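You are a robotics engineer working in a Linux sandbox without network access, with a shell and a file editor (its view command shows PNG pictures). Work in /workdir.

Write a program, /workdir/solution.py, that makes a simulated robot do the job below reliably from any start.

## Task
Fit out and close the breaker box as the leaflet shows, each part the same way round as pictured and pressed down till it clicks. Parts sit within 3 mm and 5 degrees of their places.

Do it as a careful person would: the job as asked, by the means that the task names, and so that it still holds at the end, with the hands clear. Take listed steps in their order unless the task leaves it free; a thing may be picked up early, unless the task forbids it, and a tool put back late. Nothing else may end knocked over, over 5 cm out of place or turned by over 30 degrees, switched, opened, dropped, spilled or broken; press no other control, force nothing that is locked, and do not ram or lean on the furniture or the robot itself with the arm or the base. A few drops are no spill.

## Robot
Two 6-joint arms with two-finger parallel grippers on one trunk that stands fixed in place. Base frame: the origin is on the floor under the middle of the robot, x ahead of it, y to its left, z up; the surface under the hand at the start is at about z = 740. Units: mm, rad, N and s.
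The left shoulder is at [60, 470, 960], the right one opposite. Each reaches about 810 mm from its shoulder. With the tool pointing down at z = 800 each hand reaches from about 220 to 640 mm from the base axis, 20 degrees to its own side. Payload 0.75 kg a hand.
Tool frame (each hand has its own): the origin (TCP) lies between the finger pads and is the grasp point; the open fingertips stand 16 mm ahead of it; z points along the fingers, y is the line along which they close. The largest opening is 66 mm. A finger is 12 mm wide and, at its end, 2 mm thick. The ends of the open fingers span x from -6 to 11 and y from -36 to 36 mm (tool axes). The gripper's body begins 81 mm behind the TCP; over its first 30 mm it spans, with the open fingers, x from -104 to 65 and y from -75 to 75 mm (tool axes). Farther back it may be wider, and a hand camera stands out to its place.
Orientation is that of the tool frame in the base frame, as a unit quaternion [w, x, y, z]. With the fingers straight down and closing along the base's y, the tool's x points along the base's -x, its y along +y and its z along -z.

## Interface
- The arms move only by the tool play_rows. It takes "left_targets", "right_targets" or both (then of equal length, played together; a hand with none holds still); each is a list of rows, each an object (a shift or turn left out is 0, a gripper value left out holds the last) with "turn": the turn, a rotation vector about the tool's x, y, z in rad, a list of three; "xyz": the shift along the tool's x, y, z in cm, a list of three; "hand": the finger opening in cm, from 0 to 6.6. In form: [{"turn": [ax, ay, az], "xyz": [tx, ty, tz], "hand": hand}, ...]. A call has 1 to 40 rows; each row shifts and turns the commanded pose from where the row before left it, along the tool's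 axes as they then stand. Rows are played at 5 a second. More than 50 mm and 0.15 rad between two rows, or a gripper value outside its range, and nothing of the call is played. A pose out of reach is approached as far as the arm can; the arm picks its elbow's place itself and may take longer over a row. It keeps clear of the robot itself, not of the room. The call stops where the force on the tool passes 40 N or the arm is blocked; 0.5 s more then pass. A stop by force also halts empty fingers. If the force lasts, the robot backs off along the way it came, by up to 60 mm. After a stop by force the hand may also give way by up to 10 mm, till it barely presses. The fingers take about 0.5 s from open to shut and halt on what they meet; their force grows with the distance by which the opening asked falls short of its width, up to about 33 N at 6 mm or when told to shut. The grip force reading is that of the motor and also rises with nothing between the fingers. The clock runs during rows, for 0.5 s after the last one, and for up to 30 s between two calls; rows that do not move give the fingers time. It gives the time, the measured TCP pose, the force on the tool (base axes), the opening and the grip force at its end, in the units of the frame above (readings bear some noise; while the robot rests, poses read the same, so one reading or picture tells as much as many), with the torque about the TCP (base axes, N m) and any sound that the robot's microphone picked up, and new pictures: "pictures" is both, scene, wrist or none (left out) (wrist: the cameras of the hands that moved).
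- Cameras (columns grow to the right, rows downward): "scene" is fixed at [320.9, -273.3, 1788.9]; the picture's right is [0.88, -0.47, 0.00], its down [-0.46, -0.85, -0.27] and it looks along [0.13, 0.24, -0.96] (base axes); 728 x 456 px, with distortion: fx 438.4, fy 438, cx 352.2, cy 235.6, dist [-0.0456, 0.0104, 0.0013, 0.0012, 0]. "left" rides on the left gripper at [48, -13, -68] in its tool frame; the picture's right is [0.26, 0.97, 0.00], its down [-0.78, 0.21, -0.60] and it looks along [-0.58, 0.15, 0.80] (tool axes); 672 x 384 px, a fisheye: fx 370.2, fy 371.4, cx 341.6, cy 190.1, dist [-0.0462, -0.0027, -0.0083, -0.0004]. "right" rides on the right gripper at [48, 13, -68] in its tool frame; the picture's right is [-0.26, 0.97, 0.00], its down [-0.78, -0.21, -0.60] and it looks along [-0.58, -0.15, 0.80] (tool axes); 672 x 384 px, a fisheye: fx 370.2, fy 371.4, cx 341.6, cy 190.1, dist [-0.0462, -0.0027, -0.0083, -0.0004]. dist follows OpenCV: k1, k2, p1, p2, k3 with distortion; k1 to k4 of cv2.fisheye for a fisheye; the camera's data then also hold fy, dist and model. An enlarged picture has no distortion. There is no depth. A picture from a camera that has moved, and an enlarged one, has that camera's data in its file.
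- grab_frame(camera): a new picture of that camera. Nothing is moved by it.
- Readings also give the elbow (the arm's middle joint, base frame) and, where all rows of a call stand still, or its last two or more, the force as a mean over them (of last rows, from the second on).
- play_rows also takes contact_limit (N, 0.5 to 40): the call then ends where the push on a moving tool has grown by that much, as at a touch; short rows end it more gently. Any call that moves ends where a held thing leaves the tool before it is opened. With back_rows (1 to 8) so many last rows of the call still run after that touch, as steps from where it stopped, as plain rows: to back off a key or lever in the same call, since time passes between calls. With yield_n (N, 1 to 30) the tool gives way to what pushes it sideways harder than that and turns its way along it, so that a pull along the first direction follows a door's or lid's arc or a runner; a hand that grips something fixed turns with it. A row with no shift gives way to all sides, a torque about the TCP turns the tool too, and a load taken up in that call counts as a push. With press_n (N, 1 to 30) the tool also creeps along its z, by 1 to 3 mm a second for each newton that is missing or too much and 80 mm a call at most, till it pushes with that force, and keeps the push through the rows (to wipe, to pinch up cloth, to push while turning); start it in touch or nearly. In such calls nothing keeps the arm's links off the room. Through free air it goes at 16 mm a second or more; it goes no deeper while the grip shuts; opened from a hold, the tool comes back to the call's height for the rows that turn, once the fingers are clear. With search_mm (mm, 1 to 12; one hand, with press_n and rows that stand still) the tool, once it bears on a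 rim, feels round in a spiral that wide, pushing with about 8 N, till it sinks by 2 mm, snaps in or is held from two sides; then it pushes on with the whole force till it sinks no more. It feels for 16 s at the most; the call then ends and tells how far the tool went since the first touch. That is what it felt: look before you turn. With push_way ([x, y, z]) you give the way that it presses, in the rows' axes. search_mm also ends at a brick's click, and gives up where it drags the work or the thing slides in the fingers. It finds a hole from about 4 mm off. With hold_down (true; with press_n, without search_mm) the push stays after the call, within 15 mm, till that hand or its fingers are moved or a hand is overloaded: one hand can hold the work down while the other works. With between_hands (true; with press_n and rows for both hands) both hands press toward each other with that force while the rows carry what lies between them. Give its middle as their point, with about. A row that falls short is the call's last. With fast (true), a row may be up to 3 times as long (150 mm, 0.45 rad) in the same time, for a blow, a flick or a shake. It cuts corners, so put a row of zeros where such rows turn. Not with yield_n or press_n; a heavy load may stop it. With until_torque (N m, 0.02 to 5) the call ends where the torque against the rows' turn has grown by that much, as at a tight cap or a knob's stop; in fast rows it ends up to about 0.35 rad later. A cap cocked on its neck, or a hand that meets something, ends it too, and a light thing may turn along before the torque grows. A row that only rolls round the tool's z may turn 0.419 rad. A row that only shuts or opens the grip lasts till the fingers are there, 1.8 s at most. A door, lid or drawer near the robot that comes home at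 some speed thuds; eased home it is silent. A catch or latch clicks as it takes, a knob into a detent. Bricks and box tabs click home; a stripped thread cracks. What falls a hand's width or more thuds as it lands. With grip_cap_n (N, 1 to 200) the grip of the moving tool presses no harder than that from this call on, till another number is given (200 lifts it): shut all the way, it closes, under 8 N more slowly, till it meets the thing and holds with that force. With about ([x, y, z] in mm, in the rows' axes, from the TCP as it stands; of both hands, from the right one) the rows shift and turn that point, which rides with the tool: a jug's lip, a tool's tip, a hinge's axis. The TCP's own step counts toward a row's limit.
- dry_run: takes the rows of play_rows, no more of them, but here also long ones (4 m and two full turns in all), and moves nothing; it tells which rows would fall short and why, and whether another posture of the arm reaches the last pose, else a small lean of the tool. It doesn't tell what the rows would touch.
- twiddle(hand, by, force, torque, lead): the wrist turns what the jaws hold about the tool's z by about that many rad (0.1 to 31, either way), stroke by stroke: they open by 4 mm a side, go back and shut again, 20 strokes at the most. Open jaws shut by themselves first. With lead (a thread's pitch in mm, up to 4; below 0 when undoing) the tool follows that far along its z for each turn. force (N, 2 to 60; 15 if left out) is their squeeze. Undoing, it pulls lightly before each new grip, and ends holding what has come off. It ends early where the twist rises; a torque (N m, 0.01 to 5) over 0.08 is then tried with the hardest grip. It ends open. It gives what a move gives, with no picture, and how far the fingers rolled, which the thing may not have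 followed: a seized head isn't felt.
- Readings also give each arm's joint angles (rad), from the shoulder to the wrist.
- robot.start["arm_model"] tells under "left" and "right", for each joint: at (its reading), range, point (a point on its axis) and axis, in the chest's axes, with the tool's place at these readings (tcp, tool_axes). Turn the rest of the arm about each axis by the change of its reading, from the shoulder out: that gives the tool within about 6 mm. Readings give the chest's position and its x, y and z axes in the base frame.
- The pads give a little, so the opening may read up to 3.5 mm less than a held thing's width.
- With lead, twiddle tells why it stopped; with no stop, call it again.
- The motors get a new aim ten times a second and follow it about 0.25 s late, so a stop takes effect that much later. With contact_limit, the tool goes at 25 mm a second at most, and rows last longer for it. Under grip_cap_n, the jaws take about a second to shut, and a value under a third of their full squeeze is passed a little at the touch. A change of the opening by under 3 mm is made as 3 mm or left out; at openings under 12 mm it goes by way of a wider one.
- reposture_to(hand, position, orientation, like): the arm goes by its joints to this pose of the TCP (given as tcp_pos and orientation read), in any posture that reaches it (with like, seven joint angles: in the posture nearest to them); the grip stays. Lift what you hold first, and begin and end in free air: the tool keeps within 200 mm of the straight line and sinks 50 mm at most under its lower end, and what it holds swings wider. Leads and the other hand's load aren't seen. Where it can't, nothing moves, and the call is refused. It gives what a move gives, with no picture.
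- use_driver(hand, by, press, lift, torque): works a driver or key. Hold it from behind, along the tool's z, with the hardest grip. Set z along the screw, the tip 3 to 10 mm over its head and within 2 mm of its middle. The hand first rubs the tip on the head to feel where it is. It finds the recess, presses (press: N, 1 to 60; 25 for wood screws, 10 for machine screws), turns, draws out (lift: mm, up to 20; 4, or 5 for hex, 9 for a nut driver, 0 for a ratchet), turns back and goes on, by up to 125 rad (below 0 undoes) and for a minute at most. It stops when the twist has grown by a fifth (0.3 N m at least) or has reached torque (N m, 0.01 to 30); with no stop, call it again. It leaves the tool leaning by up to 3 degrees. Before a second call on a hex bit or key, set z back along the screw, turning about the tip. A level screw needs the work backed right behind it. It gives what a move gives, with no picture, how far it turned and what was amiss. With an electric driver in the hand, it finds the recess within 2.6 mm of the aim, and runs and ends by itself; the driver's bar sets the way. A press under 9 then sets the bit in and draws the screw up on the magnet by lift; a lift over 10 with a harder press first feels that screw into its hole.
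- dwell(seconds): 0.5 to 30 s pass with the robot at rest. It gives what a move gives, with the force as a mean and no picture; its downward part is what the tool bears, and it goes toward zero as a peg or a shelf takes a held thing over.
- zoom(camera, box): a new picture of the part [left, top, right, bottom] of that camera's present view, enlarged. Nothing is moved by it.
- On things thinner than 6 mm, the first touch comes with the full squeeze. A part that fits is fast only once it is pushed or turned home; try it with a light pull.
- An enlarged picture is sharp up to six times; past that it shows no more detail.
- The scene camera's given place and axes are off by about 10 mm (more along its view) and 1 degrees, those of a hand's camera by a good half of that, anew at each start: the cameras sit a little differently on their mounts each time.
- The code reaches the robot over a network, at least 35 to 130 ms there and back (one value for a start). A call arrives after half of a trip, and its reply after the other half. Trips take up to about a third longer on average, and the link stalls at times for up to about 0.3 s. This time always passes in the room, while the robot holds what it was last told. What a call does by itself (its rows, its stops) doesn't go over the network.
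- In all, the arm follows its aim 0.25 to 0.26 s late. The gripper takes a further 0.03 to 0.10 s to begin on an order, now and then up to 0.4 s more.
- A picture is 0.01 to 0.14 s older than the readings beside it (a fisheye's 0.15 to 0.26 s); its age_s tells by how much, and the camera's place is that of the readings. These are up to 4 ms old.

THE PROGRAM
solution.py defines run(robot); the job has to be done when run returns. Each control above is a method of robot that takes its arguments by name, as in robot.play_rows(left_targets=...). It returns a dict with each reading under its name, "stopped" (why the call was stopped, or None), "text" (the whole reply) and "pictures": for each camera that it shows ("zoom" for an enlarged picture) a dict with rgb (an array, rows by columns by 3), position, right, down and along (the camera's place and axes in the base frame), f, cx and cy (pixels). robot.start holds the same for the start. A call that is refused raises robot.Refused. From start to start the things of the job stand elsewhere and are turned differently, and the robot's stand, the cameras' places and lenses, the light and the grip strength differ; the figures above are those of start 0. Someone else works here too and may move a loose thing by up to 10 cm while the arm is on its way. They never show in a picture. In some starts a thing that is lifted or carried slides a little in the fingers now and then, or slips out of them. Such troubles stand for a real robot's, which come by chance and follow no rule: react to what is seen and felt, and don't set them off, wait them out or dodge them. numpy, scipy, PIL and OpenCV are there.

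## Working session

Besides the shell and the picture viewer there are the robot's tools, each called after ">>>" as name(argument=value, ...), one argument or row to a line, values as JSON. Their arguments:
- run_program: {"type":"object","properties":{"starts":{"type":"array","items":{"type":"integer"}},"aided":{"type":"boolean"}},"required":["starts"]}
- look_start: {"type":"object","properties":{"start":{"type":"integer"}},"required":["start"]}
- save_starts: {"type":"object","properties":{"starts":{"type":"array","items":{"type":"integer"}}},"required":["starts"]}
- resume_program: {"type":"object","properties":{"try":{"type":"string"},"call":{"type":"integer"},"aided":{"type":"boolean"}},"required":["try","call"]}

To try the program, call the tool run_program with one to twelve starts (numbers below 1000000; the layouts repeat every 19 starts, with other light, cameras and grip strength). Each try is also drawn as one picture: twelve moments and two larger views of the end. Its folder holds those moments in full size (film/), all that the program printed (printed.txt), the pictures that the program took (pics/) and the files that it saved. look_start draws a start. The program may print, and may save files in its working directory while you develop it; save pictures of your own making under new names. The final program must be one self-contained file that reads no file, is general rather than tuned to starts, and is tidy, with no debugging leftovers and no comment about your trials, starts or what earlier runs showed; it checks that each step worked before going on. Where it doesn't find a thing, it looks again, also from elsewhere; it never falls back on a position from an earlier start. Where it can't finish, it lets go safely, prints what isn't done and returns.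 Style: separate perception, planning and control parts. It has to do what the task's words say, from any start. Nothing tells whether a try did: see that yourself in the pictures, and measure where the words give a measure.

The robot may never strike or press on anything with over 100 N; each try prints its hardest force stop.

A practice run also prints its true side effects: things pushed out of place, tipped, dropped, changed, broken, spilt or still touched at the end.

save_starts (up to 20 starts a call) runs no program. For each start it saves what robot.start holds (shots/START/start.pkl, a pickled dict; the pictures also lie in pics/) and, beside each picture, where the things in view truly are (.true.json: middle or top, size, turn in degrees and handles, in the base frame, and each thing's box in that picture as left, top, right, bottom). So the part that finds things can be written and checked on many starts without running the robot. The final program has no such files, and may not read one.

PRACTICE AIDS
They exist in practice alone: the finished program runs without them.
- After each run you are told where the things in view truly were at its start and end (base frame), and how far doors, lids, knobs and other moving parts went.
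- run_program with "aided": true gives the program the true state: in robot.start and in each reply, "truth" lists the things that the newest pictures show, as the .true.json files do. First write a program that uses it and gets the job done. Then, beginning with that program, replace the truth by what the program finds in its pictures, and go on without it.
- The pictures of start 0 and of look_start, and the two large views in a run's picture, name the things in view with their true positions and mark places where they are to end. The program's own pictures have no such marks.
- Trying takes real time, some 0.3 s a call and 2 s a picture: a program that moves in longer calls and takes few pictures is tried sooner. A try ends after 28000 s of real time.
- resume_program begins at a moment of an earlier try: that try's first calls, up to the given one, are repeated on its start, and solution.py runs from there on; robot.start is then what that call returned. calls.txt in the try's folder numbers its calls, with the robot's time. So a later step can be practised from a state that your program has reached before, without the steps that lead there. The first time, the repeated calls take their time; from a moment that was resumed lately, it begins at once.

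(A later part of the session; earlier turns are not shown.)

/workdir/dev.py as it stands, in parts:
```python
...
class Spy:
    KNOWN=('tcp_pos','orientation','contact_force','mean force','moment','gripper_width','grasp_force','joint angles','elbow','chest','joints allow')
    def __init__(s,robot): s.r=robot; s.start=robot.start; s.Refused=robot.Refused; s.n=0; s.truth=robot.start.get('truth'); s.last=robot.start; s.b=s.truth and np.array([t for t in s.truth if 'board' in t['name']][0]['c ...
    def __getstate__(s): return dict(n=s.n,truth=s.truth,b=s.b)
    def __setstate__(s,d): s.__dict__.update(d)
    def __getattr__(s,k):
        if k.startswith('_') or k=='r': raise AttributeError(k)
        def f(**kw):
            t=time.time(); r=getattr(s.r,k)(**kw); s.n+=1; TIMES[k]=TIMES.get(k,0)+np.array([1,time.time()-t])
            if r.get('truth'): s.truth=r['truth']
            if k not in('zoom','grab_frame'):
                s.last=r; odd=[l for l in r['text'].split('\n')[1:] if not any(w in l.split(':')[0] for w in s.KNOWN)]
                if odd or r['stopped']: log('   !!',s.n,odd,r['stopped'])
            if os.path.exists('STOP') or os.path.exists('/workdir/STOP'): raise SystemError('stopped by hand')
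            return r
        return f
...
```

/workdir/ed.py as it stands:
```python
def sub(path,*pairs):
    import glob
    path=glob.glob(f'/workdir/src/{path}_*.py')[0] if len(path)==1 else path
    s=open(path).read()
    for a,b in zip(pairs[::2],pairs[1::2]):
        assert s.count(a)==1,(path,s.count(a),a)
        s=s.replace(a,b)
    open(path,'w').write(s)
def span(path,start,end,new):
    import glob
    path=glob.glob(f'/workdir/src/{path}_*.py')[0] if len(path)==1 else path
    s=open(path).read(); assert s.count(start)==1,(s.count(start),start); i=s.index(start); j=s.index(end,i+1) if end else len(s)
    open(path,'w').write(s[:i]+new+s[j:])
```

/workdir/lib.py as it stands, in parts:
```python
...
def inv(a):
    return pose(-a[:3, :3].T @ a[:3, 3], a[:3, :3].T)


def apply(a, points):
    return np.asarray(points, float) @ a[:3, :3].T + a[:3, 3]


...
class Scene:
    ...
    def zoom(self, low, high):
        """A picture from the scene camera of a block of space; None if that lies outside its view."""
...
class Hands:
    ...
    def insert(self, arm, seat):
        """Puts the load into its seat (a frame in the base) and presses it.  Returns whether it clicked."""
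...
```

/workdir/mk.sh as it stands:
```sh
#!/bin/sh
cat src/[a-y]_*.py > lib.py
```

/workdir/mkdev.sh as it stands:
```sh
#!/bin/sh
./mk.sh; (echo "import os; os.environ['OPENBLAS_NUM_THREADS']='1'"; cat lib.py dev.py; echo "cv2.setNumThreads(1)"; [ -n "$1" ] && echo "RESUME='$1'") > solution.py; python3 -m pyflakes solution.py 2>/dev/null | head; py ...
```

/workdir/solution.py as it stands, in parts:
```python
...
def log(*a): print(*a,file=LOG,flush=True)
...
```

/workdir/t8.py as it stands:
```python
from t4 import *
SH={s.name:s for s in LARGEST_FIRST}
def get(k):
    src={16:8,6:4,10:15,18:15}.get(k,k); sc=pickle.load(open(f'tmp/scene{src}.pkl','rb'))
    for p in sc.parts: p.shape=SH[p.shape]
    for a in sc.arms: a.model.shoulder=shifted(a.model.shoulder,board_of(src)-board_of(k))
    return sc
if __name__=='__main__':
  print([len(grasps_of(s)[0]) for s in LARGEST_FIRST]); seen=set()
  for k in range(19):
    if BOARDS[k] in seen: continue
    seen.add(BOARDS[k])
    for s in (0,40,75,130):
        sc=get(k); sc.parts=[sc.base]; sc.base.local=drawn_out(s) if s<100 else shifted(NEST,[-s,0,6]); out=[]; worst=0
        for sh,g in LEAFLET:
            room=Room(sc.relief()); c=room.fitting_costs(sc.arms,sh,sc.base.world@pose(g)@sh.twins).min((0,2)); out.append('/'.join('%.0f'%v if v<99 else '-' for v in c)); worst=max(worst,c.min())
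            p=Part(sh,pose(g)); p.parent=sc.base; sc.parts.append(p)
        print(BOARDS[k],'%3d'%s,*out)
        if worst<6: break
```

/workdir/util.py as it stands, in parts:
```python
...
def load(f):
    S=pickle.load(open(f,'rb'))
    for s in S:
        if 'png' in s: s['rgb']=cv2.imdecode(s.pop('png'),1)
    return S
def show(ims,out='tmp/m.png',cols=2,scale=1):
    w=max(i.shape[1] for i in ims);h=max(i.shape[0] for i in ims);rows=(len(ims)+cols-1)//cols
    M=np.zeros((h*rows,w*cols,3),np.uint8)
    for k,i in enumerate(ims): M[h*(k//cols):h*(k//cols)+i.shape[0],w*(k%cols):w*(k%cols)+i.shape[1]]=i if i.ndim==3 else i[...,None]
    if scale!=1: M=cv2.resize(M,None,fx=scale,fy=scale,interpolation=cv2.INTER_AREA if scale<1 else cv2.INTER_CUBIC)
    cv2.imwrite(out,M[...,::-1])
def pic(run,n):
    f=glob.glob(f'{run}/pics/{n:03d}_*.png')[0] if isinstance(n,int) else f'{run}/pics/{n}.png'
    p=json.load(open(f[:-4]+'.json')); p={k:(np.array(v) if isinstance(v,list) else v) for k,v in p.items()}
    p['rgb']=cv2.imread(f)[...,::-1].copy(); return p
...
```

>>> run_program(
  starts=[6,1,7],
  aided=true,
)

```text
start 6: the program ran to its end; ended at 1256 s after 906 calls; force stops 0; side effects: none; picture: runs/018_start6/film.png
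truly, at the start (base frame, mm): neutral bar middle [380.0, -135.0, 763.0], turned -90.0 degrees; earth bar middle [380.0, -230.0, 763.0], turned -90.0 degrees; cable entry middle [318.0, -115.0, 757.0], turned -90.0 degrees; cable entry middle [318.0, -180.0, 757.0], turned -90.0 degrees; red-lever main switch middle [515.0, 415.0, 783.0], turned -90.0 degrees; blue-lever safety switch middle [578.0, 324.0, 766.0], turned -8.0 degrees; orange-lever breaker middle [375.0, 350.0, 783.0], turned -90.0 degrees; black-lever breaker middle [375.0, 450.0, 783.0], turned -90.0 degrees; black-lever breaker middle [375.0, 300.0, 783.0], turned -90.0 degrees; green-lever breaker middle [375.0, 400.0, 783.0], turned -90.0 degrees; green-lever breaker middle [375.0, 250.0, 783.0], turned -90.0 degrees; comb busbar middle [328.0, 70.0, 763.0], turned -90.0 degrees; front cover middle [510.0, -210.0, 778.0], turned -90.0 degrees; blanking plate middle [318.0, -255.0, 754.0], turned -90.0 degrees; blanking plate middle [306.0, -337.0, 754.0], turned -123.0 degrees; breaker box board middle [440.0, 70.0, 748.0], turned -90.0 degrees
truly, at the end (base frame, mm): neutral bar middle [553.0, 118.0, 766.0], turned -89.0 degrees; earth bar middle [553.0, 22.0, 766.0], turned 91.0 degrees; cable entry middle [418.0, 129.0, 763.0], turned -89.0 degrees; cable entry middle [419.0, 9.0, 763.0], turned -90.0 degrees; red-lever main switch middle [495.0, 151.0, 790.0], turned -90.0 degrees; blue-lever safety switch middle [495.0, 115.0, 790.0], turned -89.0 degrees; orange-lever breaker middle [495.0, 88.0, 790.0], turned -89.0 degrees; black-lever breaker middle [495.0, 52.0, 790.0], turned -90.0 degrees; black-lever breaker middle [495.0, 70.0, 790.0], turned -90.0 degrees; green-lever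 breaker middle [495.0, 16.0, 790.0], turned -90.0 degrees; green-lever breaker middle [495.0, 34.0, 790.0], turned -90.0 degrees; comb busbar middle [460.0, 61.0, 799.0], turned -90.0 degrees; front cover middle [495.0, 70.0, 802.0], turned -90.0 degrees; blanking plate middle [496.0, -2.0, 820.0], turned -89.0 degrees; blanking plate middle [496.0, -20.0, 820.0], turned 91.0 degrees; brown carton left bottom flap middle [333.0, -825.0, 748.0], turned to 0.0 degrees (shut 90.0, open 0.0)
truly, parts that move: brown carton left bottom flap turns from 90 (shut) to 0 (open) degrees: 0 at the start, 0 to 0 on the way, 0 at the end
The cable entry has clicked home.
The cable entry has clicked home.
The neutral bar has clicked home.
The earth bar has clicked home.
The main switch has clicked home.
The safety switch has clicked home.
The orange breaker has clicked home.
The black breaker has clicked home.
The black breaker has clicked home.
The green breaker has clicked home.
The green breaker has clicked home.
The busbar has clicked home.
The cover has clicked home.
The blanking plate has clicked home.
The blanking plate has clicked home.
The breaker box is fitted out and closed.

start 1: the program ran to its end; ended at 1050 s after 841 calls; force stops 1, the hardest at 40 N; side effects: none; picture: runs/018_start1/film.png
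truly, at the start (base frame, mm): neutral bar middle [480.0, -185.0, 763.0], turned -90.0 degrees; earth bar middle [480.0, -280.0, 763.0], turned -90.0 degrees; cable entry middle [418.0, -165.0, 757.0], turned -90.0 degrees; cable entry middle [375.0, -41.0, 753.0], turned -163.0 degrees; red-lever main switch middle [615.0, 365.0, 783.0], turned -90.0 degrees; blue-lever safety switch middle [667.0, 286.0, 766.0], turned 29.0 degrees; orange-lever breaker middle [475.0, 300.0, 783.0], turned -90.0 degrees; black-lever breaker middle [475.0, 400.0, 783.0], turned -90.0 degrees; black-lever breaker middle [475.0, 250.0, 783.0], turned -90.0 degrees; green-lever breaker middle [475.0, 350.0, 783.0], turned -90.0 degrees; green-lever breaker middle [475.0, 200.0, 783.0], turned -90.0 degrees; comb busbar middle [428.0, 20.0, 763.0], turned -90.0 degrees; front cover middle [610.0, -260.0, 778.0], turned -90.0 degrees; blanking plate middle [367.0, -291.0, 746.0], turned 173.0 degrees; blanking plate middle [401.0, -365.0, 754.0], turned 41.0 degrees; breaker box board middle [540.0, 20.0, 748.0], turned -90.0 degrees
truly, at the end (base frame, mm): neutral bar middle [480.0, -185.0, 763.0], turned -90.0 degrees; earth bar middle [480.0, -280.0, 763.0], turned -90.0 degrees; cable entry middle [519.0, 80.0, 763.0], turned -90.0 degrees; cable entry middle [520.0, -40.0, 763.0], turned 90.0 degrees; red-lever main switch middle [615.0, 365.0, 783.0], turned -90.0 degrees; blue-lever safety switch middle [667.0, 286.0, 766.0], turned 29.0 degrees; orange-lever breaker middle [475.0, 300.0, 783.0], turned -90.0 degrees; black-lever breaker middle [475.0, 400.0, 783.0], turned -90.0 degrees; black-lever breaker middle [475.0, 250.0, 783.0], turned -90.0 degrees; green-lever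 breaker middle [475.0, 350.0, 783.0], turned -90.0 degrees; green-lever breaker middle [475.0, 200.0, 783.0], turned -90.0 degrees; comb busbar middle [428.0, 20.0, 763.0], turned -90.0 degrees; front cover middle [610.0, -260.0, 778.0], turned -90.0 degrees; blanking plate middle [367.0, -291.0, 746.0], turned 173.0 degrees; blanking plate middle [401.0, -365.0, 754.0], turned 41.0 degrees; breaker box board middle [540.0, 20.0, 748.0], turned -90.0 degrees
truly, parts that move: brown carton left bottom flap turns from 90 (shut) to 0 (open) degrees: 0 at the start, 0 to 0 on the way, 0 at the end
The cable entry has clicked home.
Setback: the right arm was stopped: stopped in row 2 (right hand): the force on the tool passed its limit at 40 N (the readings are from after the stop); the commanded pose is now the measured one
Setback: the cable entry does not go into its seat
Setback: the cable entry does not click
Setback: the cable entry does not click
Setback: the cable entry does not go into its seat
Setback: the cable entry does not click
Giving up: too many setbacks.  Not done: cable entry, neutral bar, earth bar, main switch, safety switch, orange breaker, black breaker, black breaker, green breaker, green breaker, busbar, cover, blanking plate, blanking plate

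start 7: the program ran to its end; ended at 647 s after 468 calls; force stops 0; side effects: none; picture: runs/018_start7/film.png
truly, at the start (base frame, mm): neutral bar middle [380.0, -285.0, 763.0], turned -90.0 degrees; earth bar middle [380.0, -380.0, 763.0], turned -90.0 degrees; cable entry middle [318.0, -265.0, 757.0], turned -90.0 degrees; cable entry middle [318.0, -330.0, 757.0], turned -90.0 degrees; red-lever main switch middle [542.0, 244.0, 786.0], turned -32.0 degrees; blue-lever safety switch middle [583.0, 131.0, 766.0], turned 35.0 degrees; orange-lever breaker middle [375.0, 200.0, 783.0], turned -90.0 degrees; black-lever breaker middle [375.0, 300.0, 783.0], turned -90.0 degrees; black-lever breaker middle [375.0, 150.0, 783.0], turned -90.0 degrees; green-lever breaker middle [375.0, 250.0, 783.0], turned -90.0 degrees; green-lever breaker middle [375.0, 100.0, 783.0], turned -90.0 degrees; comb busbar middle [329.0, -80.0, 763.0], turned -90.0 degrees; front cover middle [510.0, -360.0, 778.0], turned -90.0 degrees; blanking plate middle [318.0, -405.0, 754.0], turned -90.0 degrees; blanking plate middle [342.0, -496.0, 752.0], turned -61.0 degrees; breaker box board middle [440.0, -80.0, 748.0], turned -90.0 degrees
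truly, at the end (base frame, mm): neutral bar middle [553.0, -33.0, 766.0], turned 90.0 degrees; earth bar middle [553.0, -129.0, 766.0], turned 90.0 degrees; cable entry middle [419.0, -21.0, 763.0], turned 90.0 degrees; cable entry middle [419.0, -141.0, 763.0], turned -90.0 degrees; red-lever main switch middle [495.0, 0.0, 790.0], turned -90.0 degrees; blue-lever safety switch middle [495.0, -36.0, 790.0], turned -89.0 degrees; orange-lever breaker middle [375.0, 200.0, 783.0], turned -90.0 degrees; black-lever breaker middle [375.0, 300.0, 783.0], turned -90.0 degrees; black-lever breaker middle [375.0, 150.0, 783.0], turned -90.0 degrees; green-lever breaker middle [375.0, 250.0, 783.0], turned -90.0 degrees; green-lever breaker middle [375.0, 100.0, 783.0], turned -90.0 degrees; comb busbar middle [329.0, -80.0, 763.0], turned -90.0 degrees; front cover middle [510.0, -360.0, 778.0], turned -90.0 degrees; blanking plate middle [318.0, -405.0, 754.0], turned -90.0 degrees; blanking plate middle [342.0, -497.0, 752.0], turned -62.0 degrees; breaker box board middle [440.0, -80.0, 748.0], turned -90.0 degrees
The cable entry has clicked home.
The cable entry has clicked home.
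The neutral bar has clicked home.
The earth bar has clicked home.
The main switch has clicked home.
The safety switch has clicked home.
Setback: the orange breaker is not where it was
Setback: the orange breaker is not where it was
Setback: the orange breaker is not where it was
Setback: the orange breaker is not where it was
Setback: the orange breaker is not where it was
Setback: the orange breaker is not where it was
Giving up: too many setbacks.  Not done: orange breaker, black breaker, black breaker, green breaker, green breaker, busbar, cover, blanking plate, blanking plate
```

```bash
cd /workdir && git init -q 2>/dev/null; printf 'runs\ntmp\nshots\npics\nold\n__pycache__\nstart0\n' > .gitignore; git add -A >/dev/null 2>&1; git commit -qm "first full run" 2>&1 | tail -1
grep -E "=====|END" runs/018_start6/log.txt; head -75 runs/018_start6/log.txt | cut -c1-170
```

```text
bash: line 227: git: command not found
68 ===== t=94 real=98 cpu=29 mem=275 cable entry
108 ===== t=161 real=158 cpu=31 mem=275 cable entry
143 ===== t=220 real=216 cpu=34 mem=275 neutral bar
203 ===== t=311 real=306 cpu=39 mem=275 earth bar
267 ===== t=427 real=409 cpu=44 mem=275 main switch
307 ===== t=474 real=462 cpu=46 mem=275 safety switch
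393 ===== t=598 real=586 cpu=53 mem=275 orange breaker
433 ===== t=646 real=636 cpu=57 mem=275 black breaker
480 ===== t=704 real=701 cpu=60 mem=275 black breaker
514 ===== t=750 real=750 cpu=63 mem=275 green breaker
549 ===== t=794 real=798 cpu=67 mem=275 green breaker
643 ===== t=895 real=928 cpu=73 mem=275 busbar
678 ===== t=939 real=973 cpu=76 mem=275 cover
816 ===== t=1109 real=1158 cpu=85 mem=275 blanking plate
849 ===== t=1168 real=1212 cpu=88 mem=275 blanking plate
904 ===== t=1244 real=1288 cpu=92 mem=275 nest
END {'reposture_to': array([2. , 3.8]), 'zoom': array([138. ,  99.4]), 'play_rows': array([ 766. , 1105.8])}
15   fit [0.8] [0.9] [1.] 0.58
16   fit [1.] [0.8] [0.9] 0.44
17   fit [1.] [0.9] [0.9] 0.44
18   fit [0.9] [0.8] [0.9] 0.57
19   fit [1.] [0.8] [0.9] 0.42
20   fit [1.] [0.8] [0.9] 0.42
21   fit [1.] [0.8] [0.9] 0.45
22   fit [1.] [0.8] [0.9] 0.46
23   fit [1.] [0.1] [0.9] 0.52
24   fit [1.] [0.9] [0.9] 0.33
25   fit [0.9] [0.1] [0.2] 0.18
26   fit [1.] [0.1] [0.8] 0.40
27   fit [1.] [0.9] [0.9] 0.33
28   fit [1.] [0.9] [0.9] 0.52
29   fit [1.] [0.9] [0.9] 0.53
30   fit [1.] [0.9] [0.8] 0.40
31   fit [1.] [1.] [0.8] 0.43
32   fit [1.] [0.9] [1.] 0.48
33   fit [1.] [0.8] [1.] 0.42
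34   fit [1.] [1.] [1.] 0.41
35   fit [0.9] [1.] [0.] 0.25
36   fit [1.] [1.] [0.] 0.17
37   fit [1.] [1.] [0.] 0.17
38   fit [1.] [0.9] [1.] 0.48
39   fit [1.] [0.9] [1.] 0.47
40   fit [1.] [1.] [1.] 0.52
41   fit [1.] [1.] [1.] 0.58
41 survey v41 <cover [  70. -280.   31.] t0/0 err [-0.3  0.1  0.6] dy-0> <main sw [ 75. 345.  36.] t2/0 err [0.1 0.3 0.8] dy0> <safety  [138. 254.  18.] t90/90 err [-0.3 
45 glance left 0.54 1002 [ 1.3 15.9 -4.6] base [55.3 -0.   0. ] [-0. -0.  0.]
45   calibration v45
48 glance left 0.53 964 [-1.6 -1.1 -0.6] base [55.2  0.2 -0. ] [-0.   0.   0.1]
48   calibration v48
51 glance left 0.56 1152 [-0.6 -0.6 -0.8] base [55.1  0.   0. ] [-0.   0.   0.1]
51   calibration v51
54 glance left 0.49 460 [0.8 1.  0.4] base [55.2 -0.2  0. ] [-0.  0.  0.]
54   calibration v54
55 travel left [-1.6  0.4  1.3] reach 373.06
59 glance right 0.48 906 [-8.9 25.6 -1.5] base [55.3  0.2  0. ] [-0.   0.  -0.1]
59   calibration v59
62 glance right 0.46 1097 [ 1.4 -3.1 -1.2] base [55.4 -0.3 -0. ] [-0.   0.1 -0.1]
62   calibration v62
65 glance right 0.51 1055 [-1.3  0.5  0.1] base [55.1  0.1 -0. ] [ 0.   0.1 -0.1]
65   calibration v65
68 glance right 0.51 158 [-0.7  0.2 -0.1] base [55.2  0.  -0. ] [ 0.   0.1 -0. ]
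68   calibration v68
68 ===== t=94 real=98 cpu=29 mem=275 cable entry
71 travel right [-0.3  1.   2. ] reach 371.91
73 travel left [-1.6 -0.3 -4.1] reach 547.20
75 glance left 0.60 51 [-1.3 -0.6  0.9] base [55.2  0.  -0. ] [ 0.   0.1 -0. ]
75   fit [1. 1.] [0.9 0.9] [1. 1.] 0.35
75   lying <cable e [-122. -186.    9.] t178/0 err [-0.2 -0.6 -0.5] dy0> v75 left 14.00 -0.24
79   lower 2.98 [-1.3  1.2 -0.3] [-0.2  2.3  3.5]
80   lower 0.00 [-0.5  1.1 -1.9] [ 0.1 -1.6  2.6]
84 at grasp [ 0.4 -0.8  0.6] [  9.7 -17.4  -7.7]
85 gripped 14.00 12.80 [ 0.4 -0.8  0.6]
88 glance left 0.48 9 [ 0.  -0.1  0.1] base [55.2  0.  -0. ] [ 0.   0.1 -0. ]
88   held 0.49 0.41 1.28 0.00
88   carrying <cable e [-123. -186.   36.] t179/0 err [-0.8 -1.3 -0.6] dy0> v88
88   shift in hand [ 0.9  0.1  0.3  0.3  0.8 -0.7]
88 put True [-21.2  60.1  24.2] [-0. -0. -1.]
89 travel left [-0.5 -0.7 -0. ] reach 434.34
93 glance left 0.38 565 [ 0.1  0.7 -0.4] base [55.2  0.3 -0. ] [0.  0.1 0. ]
93   held 0.55 0.36 3.95 0.11
93   carrying <cable e [-21.  60.  35.] t179/1 err [ 0.1 -1.  -0.7] dy-0> v93
93 lined up [ 0.2 -0.3 -1.9]
94   lower 17.34 [ 2.8 -1.1 18.4] [-10.3   5.3   1.9]
95   lower 14.57 [-0.7 -0.4 14.9] [ 3.4 -1.7  4.4]
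96   lower 11.81 [-0.3 -0.8 12.2] [ 2.8 -1.6  3.7]
97   lower 9.05 [ 0.  -1.   9.5] [-11.5   5.9   2.7]
98   lower 6.29 [ 0.3 -0.5  7.1] [ 2.6 -2.   2.6]
99   lower 3.52 [-0.1 -1.1  5.1] [ 2.1 -0.2  3.6]
100   lower 0.76 [-0.  -1.3  1.8] [-6.3  4.9  3.9]
101   lower -2.00 [ 0.3 -1.6  0.9] [-1.6  1.   7.6]
102   press 6 [ 0.5 -1.6  0.8] [ 5.  -2.8  9.6] 12.80
103   press 11 [ 0.5 -1.2  0.4] [ 3.1 -3.4 13.5] 12.80
```

```bash
cd /workdir && mkdir -p bak && cp -r src bak/src018; cat > lg.sh <<'E'
#!/bin/sh
# lg.sh run from to [grep -v pattern]
awk -v a=$2 -v b=$3 '{n=($1=="!!")?$2:$1} n+0>=a && n+0<=b' runs/$1/log.txt | grep -vE "${4:-XXXX}" | sed -E 's/ +/ /g; s/\[ /[/g; s/ \]/]/g; s/\.([] ])/\1/g' | cut -c1-150
E
chmod +x lg.sh; grep -E "=====|SETBACK" runs/018_start1/log.txt | cut -c1-120; ./lg.sh 018_start1 105 330 "glance|held|  fit|lower"
```

```text
62 ===== t=92 real=91 cpu=26 mem=265 cable entry
123 ===== t=188 real=177 cpu=31 mem=265 cable entry
228 SETBACK the right arm was stopped: stopped in row 2 (right hand): the force on the tool passed its limit at 40 N (th
355 SETBACK the cable entry does not go into its seat
458 SETBACK the cable entry does not click
591 SETBACK the cable entry does not click
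706 SETBACK the cable entry does not go into its seat
841 SETBACK the cable entry does not click
105 carrying <cable e [-20 61 38] t1/0 err [0.1 -1 -0.2] dy0> v105
108 lined up [-0.5 0.3 -0.2]
117 press 6 [-0.2 -1.4 0.8] [6.8 -5.3 -0.7] 12.80
118 press 11 [-1.1 -1.1 -0.1] [10.2 -8.6 4.4] 12.80
119 press 15 [-0.1 -1.1 0.5] [9.2 -5.6 16.2] 12.80
 !! 120 ['heard: snap'] None
120 press 19 [-0.1 -1.6 -0.3] [10.1 -7.6 17.3] 12.80
123 ===== t=188 real=177 cpu=31 mem=265 cable entry
126 travel left [-0.2 1.1 3.2] reach 372.00
128 travel right [1.4 1.2 0.6] reach 413.49
130 lying <cable e [-165 -61 6] t83/96 err [-0.4 -0 0.9]> v130 right 34.00 5.11
136 at grasp [0.9 0.5 1.5] [-3.9 -4.6 4.6]
137 gripped 34.00 32.90 [0.3 1.4 1.4]
140 carrying <cable e [-165 -60 35] t83/96 err [-0.3 -0.1 -0]> v140
140 shift in hand [0.4 -0.1 0 0.2 -0.2 -0.6]
140 put False [-111 -253.5 -0.2] [0 0 1]
142 travel right [1.4 1.4 1.5] reach 329.93
144 carrying <cable e [-109 -252 23] t0/179 err [-0.1 -0.3 0.9]> v144
144 lined up [2 1.2 2.1]
155 travel right [0.3 0.5 -0.4] reach 509.03
157 lying <cable e [-110 -253 9] t0/180 err [-0 0.5 0]> v157 right 14.00 0.45
162 at grasp [0.2 0.3 0.7] [8.7 8.1 -5]
163 gripped 14.00 12.90 [-2.5 -1 -0.5]
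166 carrying <cable e [-115 -253 37] t1/179 err [0.3 0.6 0]> v166
166 shift in hand [0.2 0.1 2 -0.1 -0.3 0.2]
166 put True [-20.5 -59.8 6] [-0 0 1]
168 travel right [-0.1 -1.5 -2.6] reach 565.12
171 carrying <cable e [-22 -60 37] t1/179 err [0.4 0.1 0.2]> v171
174 lined up [0.5 -0.6 -1.8]
178 press 6 [-1.5 -1 13.1] [10.9 8 -2.8] 12.80
182 carrying <cable e [-20 -60 39] t1/178 err [0.6 -0.1 0.1]> v182
189 lined up [-0.3 -0.6 -1.4]
198 press 6 [-0 0.6 0.1] [6.3 5.3 11.3] 12.80
199 press 11 [0 0.5 0.8] [3.8 2.5 15.9] 12.80
200 press 15 [-0 0.3 0.2] [6.5 5.1 16.7] 12.80
201 press 19 [-0.3 -0.3 -0.1] [11.7 9.3 19.2] 12.80
202 press 23 [-0.1 -0.6 -0.2] [6.7 6.5 23.1] 12.80
203 press 27 [-0.8 -0.1 -0.5] [7.9 7.3 27.1] 12.80
204 press 31 [0.1 -0.5 -0.2] [2.8 3.4 28.6] 12.80
205 press 35 [-0.1 -0.6 -0.2] [-4.1 -1.2 32.8] 12.80
210 travel right [-0.4 -1.9 -4.3] reach 560.28
222 press 7 [0.2 0.3 -0.7] [11.6 11.7 0.1] 0.00
223 press 11 [-0.5 -0.4 -1.1] [0.3 -0.5 12.6] 0.00
224 press 15 [-0.3 -0.3 -0.9] [-5.4 -4.7 16.6] 0.00
225 press 19 [-0.9 -0.1 -1] [-4.7 -3.8 18.7] 0.00
226 press 23 [-0.1 -0.4 -1] [2.8 2.9 26.2] 0.00
227 press 27 [-0.6 0 -1] [1 0.9 26.9] 0.00
 !! 228 ['stops so far: 1, the hardest at 40 N', 'stopped in row 2 (right hand): the force on the tool passed its limit at 40 N (the readings are from
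228 SETBACK the right arm was stopped: stopped in row 2 (right hand): the force on the tool passed its limit at 40 N (the readings are from after the 
 !! 229 ['stops so far: 1, the hardest at 40 N'] None
 !! 230 ['stops so far: 1, the hardest at 40 N'] None
 !! 231 ['stops so far: 1, the hardest at 40 N'] None
 !! 232 ['stops so far: 1, the hardest at 40 N'] None
 !! 233 ['stops so far: 1, the hardest at 40 N'] None
233 travel right [-0.7 0.6 -4.6] reach 372.32
242 survey v242 <cover [69 -280 33] t1/0 err [-0.8 0.2 2.7] dy-0> <main sw [75 345 36] t1/0 err [0.5 -0.4 0.6] dy0> <safety [127 265 18] t89/90 err [-
 !! 244 ['stops so far: 1, the hardest at 40 N'] None
 !! 245 ['stops so far: 1, the hardest at 40 N'] None
245 travel right [6 1.3 12.9] reach 564.27
 !! 246 ['stops so far: 1, the hardest at 40 N'] None
247 lying <cable e [-22 -61 14] t1/180 err [-0 -0.2 -0.8]> v247 right 14.00 1.14
 !! 248 ['stops so far: 1, the hardest at 40 N'] None
 !! 249 ['stops so far: 1, the hardest at 40 N'] None
 !! 250 ['stops so far: 1, the hardest at 40 N'] None
 !! 251 ['stops so far: 1, the hardest at 40 N'] None
 !! 252 ['stops so far: 1, the hardest at 40 N'] None
 !! 253 ['stops so far: 1, the hardest at 40 N'] None
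 !! 254 ['stops so far: 1, the hardest at 40 N'] None
 !! 255 ['stops so far: 1, the hardest at 40 N'] None
 !! 256 ['stops so far: 1, the hardest at 40 N'] None
 !! 257 ['stops so far: 1, the hardest at 40 N'] None
257 at grasp [0.4 0.3 0.4] [5.3 2.8 1.9]
 !! 258 ['stops so far: 1, the hardest at 40 N'] None
258 gripped 14.00 12.80 [0 0.2 0.4]
 !! 259 ['stops so far: 1, the hardest at 40 N'] None
 !! 260 ['stops so far: 1, the hardest at 40 N'] None
261 carrying <cable e [-20 -58 52] t1/179 err [0.2 -0.3 0.2]> v261
261 shift in hand [-0.9 0.1 0.2 -0.2 -1 0.4]
261 put True [-22.3 -61.1 6] [-0 0 1]
 !! 262 ['stops so far: 1, the hardest at 40 N'] None
 !! 263 ['stops so far: 1, the hardest at 40 N'] None
 !! 264 ['stops so far: 1, the hardest at 40 N'] None
 !! 265 ['stops so far: 1, the hardest at 40 N'] None
 !! 266 ['stops so far: 1, the hardest at 40 N'] None
267 carrying <cable e [-22 -59 39] t1/179 err [0.4 -0.2 0.4]> v267
 !! 268 ['stops so far: 1, the hardest at 40 N'] None
 !! 269 ['stops so far: 1, the hardest at 40 N'] None
269 lined up [0.7 -0.2 -0.1]
 !! 270 ['stops so far: 1, the hardest at 40 N'] None
 !! 271 ['stops so far: 1, the hardest at 40 N'] None
 !! 272 ['stops so far: 1, the hardest at 40 N'] None
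 !! 273 ['stops so far: 1, the hardest at 40 N'] None
273 press 6 [2 -0.3 17.9] [15.1 10.7 -6.1] 12.80
 !! 274 ['stops so far: 1, the hardest at 40 N'] None
 !! 275 ['stops so far: 1, the hardest at 40 N'] None
 !! 276 ['stops so far: 1, the hardest at 40 N'] None
 !! 277 ['stops so far: 1, the hardest at 40 N'] None
 !! 278 ['stops so far: 1, the hardest at 40 N'] None
279 carrying <cable e [-20 -61 40] t1/180 err [0.4 -0.7 -0.4]> v279
 !! 280 ['stops so far: 1, the hardest at 40 N'] None
 !! 281 ['stops so far: 1, the hardest at 40 N'] None
 !! 282 ['stops so far: 1, the hardest at 40 N'] None
 !! 283 ['stops so far: 1, the hardest at 40 N'] None
 !! 284 ['stops so far: 1, the hardest at 40 N'] None
 !! 285 ['stops so far: 1, the hardest at 40 N'] None
 !! 286 ['stops so far: 1, the hardest at 40 N'] None
 !! 287 ['stops so far: 1, the hardest at 40 N'] None
287 lined up [1.3 0.8 1.1]
 !! 288 ['stops so far: 1, the hardest at 40 N'] None
 !! 289 ['stops so far: 1, the hardest at 40 N'] None
 !! 290 ['stops so far: 1, the hardest at 40 N'] None
 !! 291 ['stops so far: 1, the hardest at 40 N'] None
 !! 292 ['stops so far: 1, the hardest at 40 N'] None
292 press 6 [-0.3 -0.6 17.3] [16.1 10.2 -2.5] 12.80
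 !! 293 ['stops so far: 1, the hardest at 40 N'] None
 !! 294 ['stops so far: 1, the hardest at 40 N'] None
 !! 295 ['stops so far: 1, the hardest at 40 N'] None
 !! 296 ['stops so far: 1, the hardest at 40 N'] None
 !! 297 ['stops so far: 1, the hardest at 40 N'] None
 !! 298 ['stops so far: 1, the hardest at 40 N'] None
299 carrying <cable e [-18 -60 40] t0/179 err [-0.4 -0.5 -0.1]> v299
 !! 300 ['stops so far: 1, the hardest at 40 N'] None
 !! 301 ['stops so far: 1, the hardest at 40 N'] None
 !! 302 ['stops so far: 1, the hardest at 40 N'] None
 !! 303 ['stops so far: 1, the hardest at 40 N'] None
303 lined up [-0.5 -0.3 0.3]
 !! 304 ['stops so far: 1, the hardest at 40 N'] None
 !! 305 ['stops so far: 1, the hardest at 40 N'] None
305 press 6 [-1.9 -2.9 18.5] [16.5 11.4 -7] 12.80
 !! 306 ['stops so far: 1, the hardest at 40 N'] None
 !! 307 ['stops so far: 1, the hardest at 40 N'] None
 !! 308 ['stops so far: 1, the hardest at 40 N'] None
 !! 309 ['stops so far: 1, the hardest at 40 N'] None
 !! 310 ['stops so far: 1, the hardest at 40 N'] None
 !! 311 ['stops so far: 1, the hardest at 40 N'] None
312 carrying <cable e [-23 -59 38] t0/179 err [0.4 -0.6 -0.6]> v312
 !! 313 ['stops so far: 1, the hardest at 40 N'] None
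 !! 314 ['stops so far: 1, the hardest at 40 N'] None
 !! 315 ['stops so far: 1, the hardest at 40 N'] None
 !! 316 ['stops so far: 1, the hardest at 40 N'] None
 !! 317 ['stops so far: 1, the hardest at 40 N'] None
317 lined up [0.3 0.4 0.9]
 !! 318 ['stops so far: 1, the hardest at 40 N'] None
 !! 319 ['stops so far: 1, the hardest at 40 N'] None
 !! 320 ['stops so far: 1, the hardest at 40 N'] None
 !! 321 ['stops so far: 1, the hardest at 40 N'] None
321 press 6 [-0.4 -0.8 16.1] [11.9 8.4 -4.8] 12.80
 !! 322 ['stops so far: 1, the hardest at 40 N'] None
 !! 323 ['stops so far: 1, the hardest at 40 N'] None
 !! 324 ['stops so far: 1, the hardest at 40 N'] None
 !! 325 ['stops so far: 1, the hardest at 40 N'] None
 !! 326 ['stops so far: 1, the hardest at 40 N'] None
327 carrying <cable e [-20 -62 38] t1/178 err [-0.4 -0.1 0.4]> v327
 !! 328 ['stops so far: 1, the hardest at 40 N'] None
 !! 329 ['stops so far: 1, the hardest at 40 N'] None
 !! 330 ['stops so far: 1, the hardest at 40 N'] None
```

```bash
cd /workdir && python3 - <<'E'
from ed import *
sub('dev.py',"'joints allow')","'joints allow','stops so far')")
E
sed -i 's/grep -vE "${4:-XXXX}"/grep -vE "${4:-XXXX}|stops so far"/' lg.sh; ls runs/018_start1/pics | sed -n '100,106p'; cat >> util.py <<'E'
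def callpic(run,n):
    """picture taken by call n"""
    L=[l for l in open(f'runs/{run}/calls.txt') if ' zoom' in l or 'zoom(' in l]
    return pic(f'runs/{run}',[int(l.split()[0].strip(':.')) for l in L].index(n)+1)
E
head -5 runs/018_start1/calls.txt; grep -n "lying <cable" runs/018_start*/log.txt | cut -c1-130
```

```text
125_zoom.png
146_zoom.json
146_zoom.png
154_zoom.json
154_zoom.png
165_zoom.json
165_zoom.png
1 3.2 s reposture_to
2 6.2 s reposture_to
3 6.3 s zoom
4 6.9 s zoom
5 7.1 s zoom
runs/018_start1/log.txt:43:66   lying <cable e [-122. -185.    9.] t0/0 err [-0.4 -0.1  0.4] dy0> v66 right 34.00 3.38
runs/018_start1/log.txt:66:90   lying <cable e [-74. -76.   9.] t1/0 err [ 0.  -0.  -0.2] dy0> v90 left 14.00 0.22
runs/018_start1/log.txt:100:130   lying <cable e [-165.  -61.    6.] t83/96 err [-0.4 -0.   0.9]> v130 right 34.00 5.11
runs/018_start1/log.txt:126:157   lying <cable e [-110. -253.    9.] t0/180 err [-0.   0.5  0. ]> v157 right 14.00 0.45
runs/018_start1/log.txt:196:247   lying <cable e [-22. -61.  14.] t1/180 err [-0.  -0.2 -0.8]> v247 right 14.00 1.14
runs/018_start1/log.txt:387:386   lying <cable e [-70. -72.   8.] t1/180 err [ 0.4 -0.5 -0.6]> v386 right 14.00 0.46
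runs/018_start1/log.txt:519:477   lying <cable e [-21. -61.  14.] t0/180 err [-0.2 -0.3 -1.2]> v477 right 14.00 1.15
runs/018_start1/log.txt:718:610   lying <cable e [-22. -62.  14.] t1/180 err [-0.1 -0.8 -0.8]> v610 right 14.00 1.08
runs/018_start1/log.txt:916:741   lying <cable e [-71. -75.   9.] t2/180 err [-0.5  0.2  0.4]> v741 right 14.00 0.45
runs/018_start6/log.txt:51:75   lying <cable e [-122. -186.    9.] t178/0 err [-0.2 -0.6 -0.5] dy0> v75 left 14.00 -0.24
runs/018_start6/log.txt:84:115   lying <cable e [-122. -250.   10.] t0/0 err [-0.2 -0.2  0.6] dy-1> v115 right 14.00 -0.91
runs/018_start7/log.txt:48:69   lying <cable e [-122. -185.    9.] t1/0 err [-0.3  0.1  0.5] dy0> v69 right 14.00 -0.68
runs/018_start7/log.txt:81:106   lying <cable e [-122. -250.    9.] t1/0 err [-0.   0.5  0.4] dy-1> v106 right 14.00 -0.95
```

```bash
cd /workdir && ls runs/018_start1/pics | grep png | sed -n '38,66p' | tr '\n' ' '; grep zoom runs/018_start1/calls.txt | sed -n '35,63p' | cut -d' ' -f1 | tr '\n' ' '
```

```text
051_zoom.png 054_zoom.png 062_zoom.png 066_zoom.png 070_zoom.png 073_zoom.png 074_zoom.png 079_zoom.png 088_zoom.png 092_zoom.png 108_zoom.png 119_zoom.png 125_zoom.png 146_zoom.png 154_zoom.png 165_zoom.png 170_zoom.png 184_zoom.png 194_zoom.png 200_zoom.png 211_zoom.png 243_zoom.png 267_zoom.png 268_zoom.png 269_zoom.png 270_zoom.png 271_zoom.png 272_zoom.png 273_zoom.png 44 47 53 56 59 62 63 66 74 77 90 100 105 124 130 140 144 157 166 171 182 212 234 235 236 237 238 239 240 
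```

```bash
cd /workdir && python3 - <<'E'
from ed import *
span('util.py',"    return pic(f'runs/{run}',[int",None,"""    F=sorted(glob.glob(f'runs/{run}/pics/*_zoom.png'),key=lambda f:int(f.split('/')[-1].split('_')[0]))
    return pic(f'runs/{run}',F[[int(l.split()[0]) for l in L].index(n)-len(L)].split('/')[-1][:-4])
""")
E
cat > tmp/d2.py <<'E'
import sys; sys.path.insert(0,'.')
from t8 import *
ims=[]
for run,n,c in [(1,66,(-122,-185,9)),(1,90,(-74,-76,9)),(1,130,(-165,-61,6)),(1,140,(-165,-60,35)),(1,157,(-110,-253,9)),(1,386,(-70,-72,8)),(6,75,(-122,-186,9)),(6,115,(-122,-250,9)),(7,69,(-122,-185,9)),(7,106,(-122,-250,9)),(1,166,(-115,-253,37)),(1,247,(-22,-61,14))]:
    run=f'018_start{run}'; p=callpic(run,n); S=pickle.load(open(f'runs/{run}/s{n:04d}.pkl','rb')); P=apply(inv(S['cam']),c); u=p['f']*P[:2]/P[2]+(p['cx'],p['cy']); r=int(52*p['f']/P[2])
    im=cv2.resize(cv2.getRectSubPix(p['rgb'],(r,r),tuple(u)),(350,350),interpolation=cv2.INTER_CUBIC); im=np.uint8(255*np.clip(im/160,0,1)**0.7); cv2.putText(im,f'{run} {n}',(3,14),0,0.5,(255,0,0)); ims.append(im)
show(ims,cols=4)
E
python3 tmp/d2.py
```

```text
(no output)
```

View /workdir/tmp/m.png

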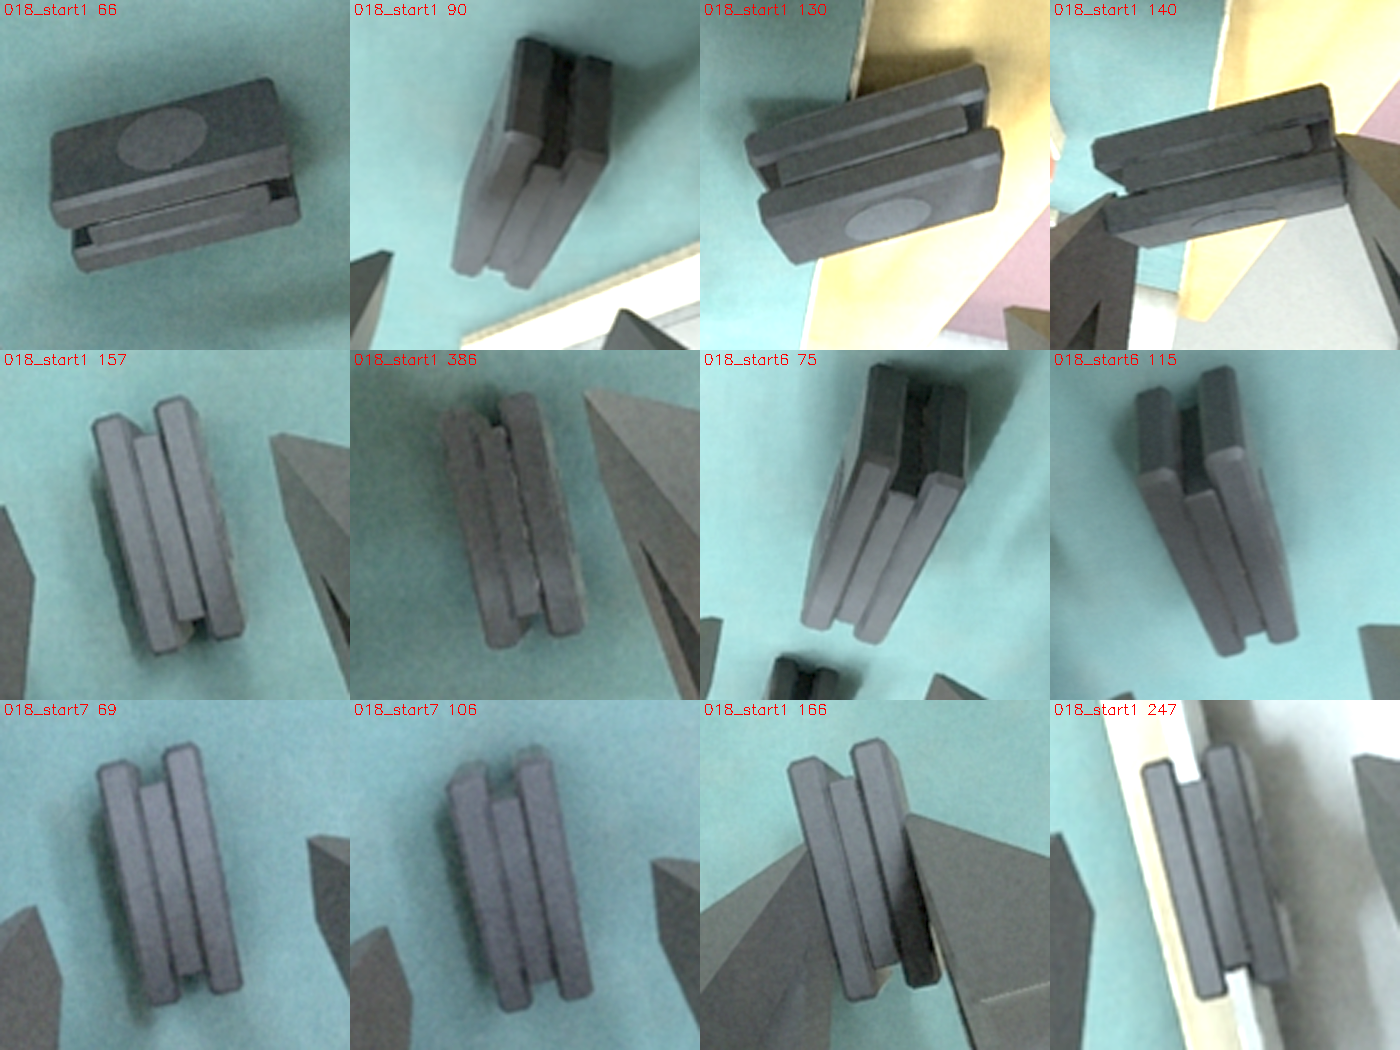

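```bash
cd /workdir; grep -B5 -m2 absent runs/018_start7/log.txt | cut -c1-150; n=$(grep -m1 absent runs/018_start7/log.txt | cut -d' ' -f1); cp runs/018_start7/v0$n.jpg tmp/m.jpg; for r in 6 7; do grep -A1 "heard" runs/018_start$r/log.txt | grep -oE "(press|lower) [-0-9.]+" | tr '\n' ' '; echo; done;  ./lg.sh 018_start6 549 904 "glance|held|  fit|lower|travel|shift in|at grasp|put "
```

```text
369 travel right [-0.2 -1.1  2.7] reach 373.24
371 travel left [ 2.1 -0.6  1.6] reach 336.02
373 glance left 0.44 672 [-0.3 -0.2 -0.2] base [55.5 -1.   0.1] [-0.   0.1  0. ]
373   fit [0.9 0.9] [0.2 0.8] [0.8 0.9] 0.41
373   fit [0.9] [0.2] [0.8] 0.40
373   absent <orange  [-65. 280.  36.] t0/0 err [-0.1 -0.4  0.6] dy0> v373
--
387 survey v387 <cover [  70. -279.   30.] t0/0 err [0.  0.5 0.1] dy-0> <orange  [-65. 279.  35.] t0/0 err [ 0.  -0.5  0.4] dy0> <green b [-65. 330.  
390 travel left [ 1.3 -0.6  0.9] reach 336.25
392 glance left 0.45 667 [0.9 0.3 0.8] base [55.6 -1.1  0.1] [-0.   0.1  0.1]
392   fit [0.9 0.9] [0.2 0.8] [0.8 0.9] 0.41
392   fit [0.9] [0.3] [0.8] 0.43
392   absent <orange  [-65. 279.  35.] t0/0 err [ 0.  -0.5  0.4] dy0> v392
press 19 press 11 press 23 press 11 press 23 press 19 press 11 press 23 press 19 press 11 press 11 press 19 press 19 press 19 press 19 press 15 
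press 19 press 15 press 15 press 19 press 15 press 27 
549 ===== t=794 real=798 cpu=67 mem=275 green breaker
555 lying <green b [-65 330 36] t1/0 err [0.3 0.4 1] dy0> v555 left 45.00 0.78
563 gripped 45.00 44.20 [0.8 0 -0.7]
566 carrying <green b [-63 331 65] t1/1 err [0.3 -0.7 0] dy-0> v566
569 carrying <green b [56 -59 112] t1/1 err [-0.3 -0.5 0.2] dy-0> v569
571 carrying <green b [56 -59 112] t1/1 err [-0.2 -0.5 -0] dy-0> v571
571 lined up [0.3 0.5 -4.5]
576 carrying <green b [55 -54 49] t0/0 err [0.3 -0.4 -0.4] dy-1> v576
584 lined up [-0.6 0.2 -2.4]
589 press 6 [0.4 -1.4 3.7] [6.7 -7.6 -0.9] 44.20
597 carrying <green b [54 -55 46] t1/1 err [-0 -1.4 -0.6] dy0> v597
602 lined up [0.7 -0 -0.1]
607 press 6 [0.3 -2.6 2.7] [12.1 -8.8 -0.6] 44.20
613 carrying <green b [56 -55 51] t1/1 err [0.1 -1.5 0.1] dy-0> v613
619 lined up [-0.7 0.1 -1.8]
623 press 6 [0.4 -3.7 5.6] [19.2 -16.8 -3.8] 44.20
628 carrying <green b [54 -55 47] t0/0 err [0.2 -0.8 -0.6] dy-0> v628
632 lined up [-0.8 -0.2 -0.7]
637 press 6 [0.8 -0.3 2.1] [20.2 -16.6 -2.1] 44.20
 !! 638 ['heard: pop'] None
638 press 11 [1.4 0.9 1.3] [15.1 -13.5 5.6] 44.20
639 press 15 [0.7 -0 0.8] [-8.7 4.5 16.3] 44.20
 !! 640 ['heard: snap'] None
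640 press 19 [1 0.1 0.6] [8.3 -5.8 20.9] 44.20
 !! 641 ['heard: snap'] None
643 ===== t=895 real=928 cpu=73 mem=275 busbar
648 lying <busbar [-111 -0 15] t2/0 err [0.8 -0.3 -0.3] dy-0> v648 left 18.00 -0.74
655 gripped 18.00 16.80 [-0.4 -0.7 -0.1]
658 carrying <busbar [-109 -4 47] t2/1 err [1.7 -0.4 0.1] dy0> v658
663 carrying <busbar [21 -9 61] t1/3 err [1.6 -0.3 -0.5] dy-1> v663
665 lined up [0.5 -0.3 1.2]
672 press 6 [-0.9 -0.1 -0.2] [7.6 -8.7 10.9] 16.80
673 press 11 [0.3 -0 -0.1] [-7.8 9.3 12.5] 16.80
674 press 15 [-0.7 0.2 0.3] [13.8 -14.9 4.3] 16.80
 !! 675 ['heard: snap'] None
675 press 19 [0.3 0.6 -0.8] [-4.1 6.8 16.6] 16.80
678 ===== t=939 real=973 cpu=76 mem=275 cover
685 lying <cover [70 -280 30] t0/0 err [-0.1 -0 0.5] dy-0> v685 right 9.00 0.11
691 gripped 9.00 7.60 [-0.9 0.1 -1.7]
694 carrying <cover [66 -283 55] t1/1 err [-1.5 -2 1.3] dy-2> v694
698 carrying <cover [54 -1 69] t1/2 err [-2.6 -2.9 1.8] dy-1> v698
706 lined up [-0.9 -0.1 -0.7]
712 press 6 [-2.9 -0.5 2.9] [11 12.6 -4] 7.60
718 carrying <cover [56 0 67] t1/1 err [-2.2 -2.7 1.4] dy-2> v718
723 lined up [0.3 0 -1.5]
729 press 6 [-2.4 -0.7 4.5] [2.5 2.7 0.7] 7.60
734 carrying <cover [56 -0 68] t1/1 err [-2 -2.5 1.7] dy-2> v734
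742 lined up [0.3 -1.6 -4]
747 press 6 [0.4 -1.1 6.6] [-9.2 -9.6 8.5] 7.60
755 carrying <cover [55 -0 67] t1/2 err [-2.1 -2.5 1.3] dy-2> v755
763 lined up [-0.5 -0.4 -1.4]
769 press 6 [-0.5 -1 3.9] [13 13 -5.5] 7.60
775 carrying <cover [54 0 66] t1/2 err [-1.4 -1.9 1.8] dy-2> v775
779 lined up [0.6 -0.2 -0.6]
786 press 6 [-1.8 1.3 0.9] [-5 -4.8 9] 7.60
787 press 11 [-3 1.7 0.4] [-6.3 -5.5 15.9] 7.60
788 press 15 [-2.9 1.5 -0.1] [2.8 3.4 17.3] 7.60
789 press 19 [-2.9 0.9 -0.9] [6.4 6.3 21.7] 7.60
790 press 23 [-2.9 0.9 -0.9] [0.2 0.5 25.4] 7.60
791 press 27 [-3.1 0.7 -0.3] [-5.3 -2.7 28.9] 7.60
792 press 31 [-3 0.9 0.9] [3.1 4.1 31.5] 7.60
793 press 35 [-2.9 0.1 -0] [8.4 8.3 34.5] 7.60
811 press 7 [-0.1 -0.2 -4.2] [-12.3 12.2 8.7] 0.00
812 press 11 [-0.6 0.3 -3.6] [10.5 -11 8.3] 0.00
813 press 15 [-0.7 0.1 -5.3] [-8.3 7.8 15.7] 0.00
 !! 814 ['heard: snap'] None
814 press 19 [-0.2 0.3 -4.9] [9.6 -8.4 25.7] 0.00
816 ===== t=1109 real=1158 cpu=85 mem=275 blanking plate
823 lying <blankin [-123 -326 6] t2/0 err [-0.7 -0.6 -0.5] dy-0> v823 right 50.00 3.68
831 gripped 50.00 48.80 [0.4 -0.4 -1.3]
834 carrying <blankin [-122 -326 34] t2/0 err [0 -1.1 0.4] dy-0> v834
838 carrying <blankin [55 -72 78] t4/2 err [-0.9 0.9 -4.2] dy-0> v838
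839 lined up [-0.1 -0.6 -1]
843 press 6 [-0.3 0.6 -0.4] [9.1 6.2 12.3] 48.80
844 press 11 [0.2 -0.5 -0.9] [10.9 9.6 15.3] 48.80
845 press 15 [-0.3 -0.2 -1.4] [-10.1 -8.6 16.8] 48.80
 !! 846 ['heard: snap'] None
846 press 19 [-0.4 0.3 -1.2] [-11.7 -8.4 19.5] 48.80
849 ===== t=1168 real=1212 cpu=88 mem=275 blanking plate
855 lying <blankin [-134 -408 4] t1/0 err [-0.2 -1 -1.9] dy0> v855 right 50.00 3.67
862 gripped 50.00 48.80 [-0.5 -0.4 -0.3]
865 carrying <blankin [-134 -408 32] t2/0 err [0.6 -2 -2.6] dy0> v865
871 carrying <blankin [55 -91 80] t2/2 err [-0.8 0.3 -4.3] dy-0> v871
874 lined up [0.2 -0.5 -1]
879 press 6 [0 -0 -1.5] [-12.6 -8.9 10.5] 48.80
880 press 11 [-0.1 0.3 -0.6] [-6.8 -4.7 15.1] 48.80
881 press 15 [-0.8 -0.7 -1.3] [16.3 14.3 8.5] 48.80
882 press 19 [-0.6 -0.7 -0.8] [-8.3 -4.6 19] 48.80
883 press 23 [-0.5 -0.8 -0.9] [-1.8 0 23.7] 48.80
884 press 27 [-1.2 -0.2 -0.6] [-7.3 -2.2 25.5] 48.80
885 press 31 [-1.4 -0.4 -0.1] [3.2 4.4 28.6] 48.80
886 press 35 [-0.8 -1.4 -0.6] [-11.2 -4.3 31.7] 48.80
900 press 7 [-0.5 -0.7 1.3] [11.3 11.5 2.5] 0.00
901 press 11 [-0.2 -0.8 1.1] [-7.4 -7.6 12.9] 0.00
 !! 902 ['heard: snap'] None
902 press 15 [-0.6 -0.4 0.1] [2 0.2 19.2] 0.00
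904 ===== t=1244 real=1288 cpu=92 mem=275 nest
```

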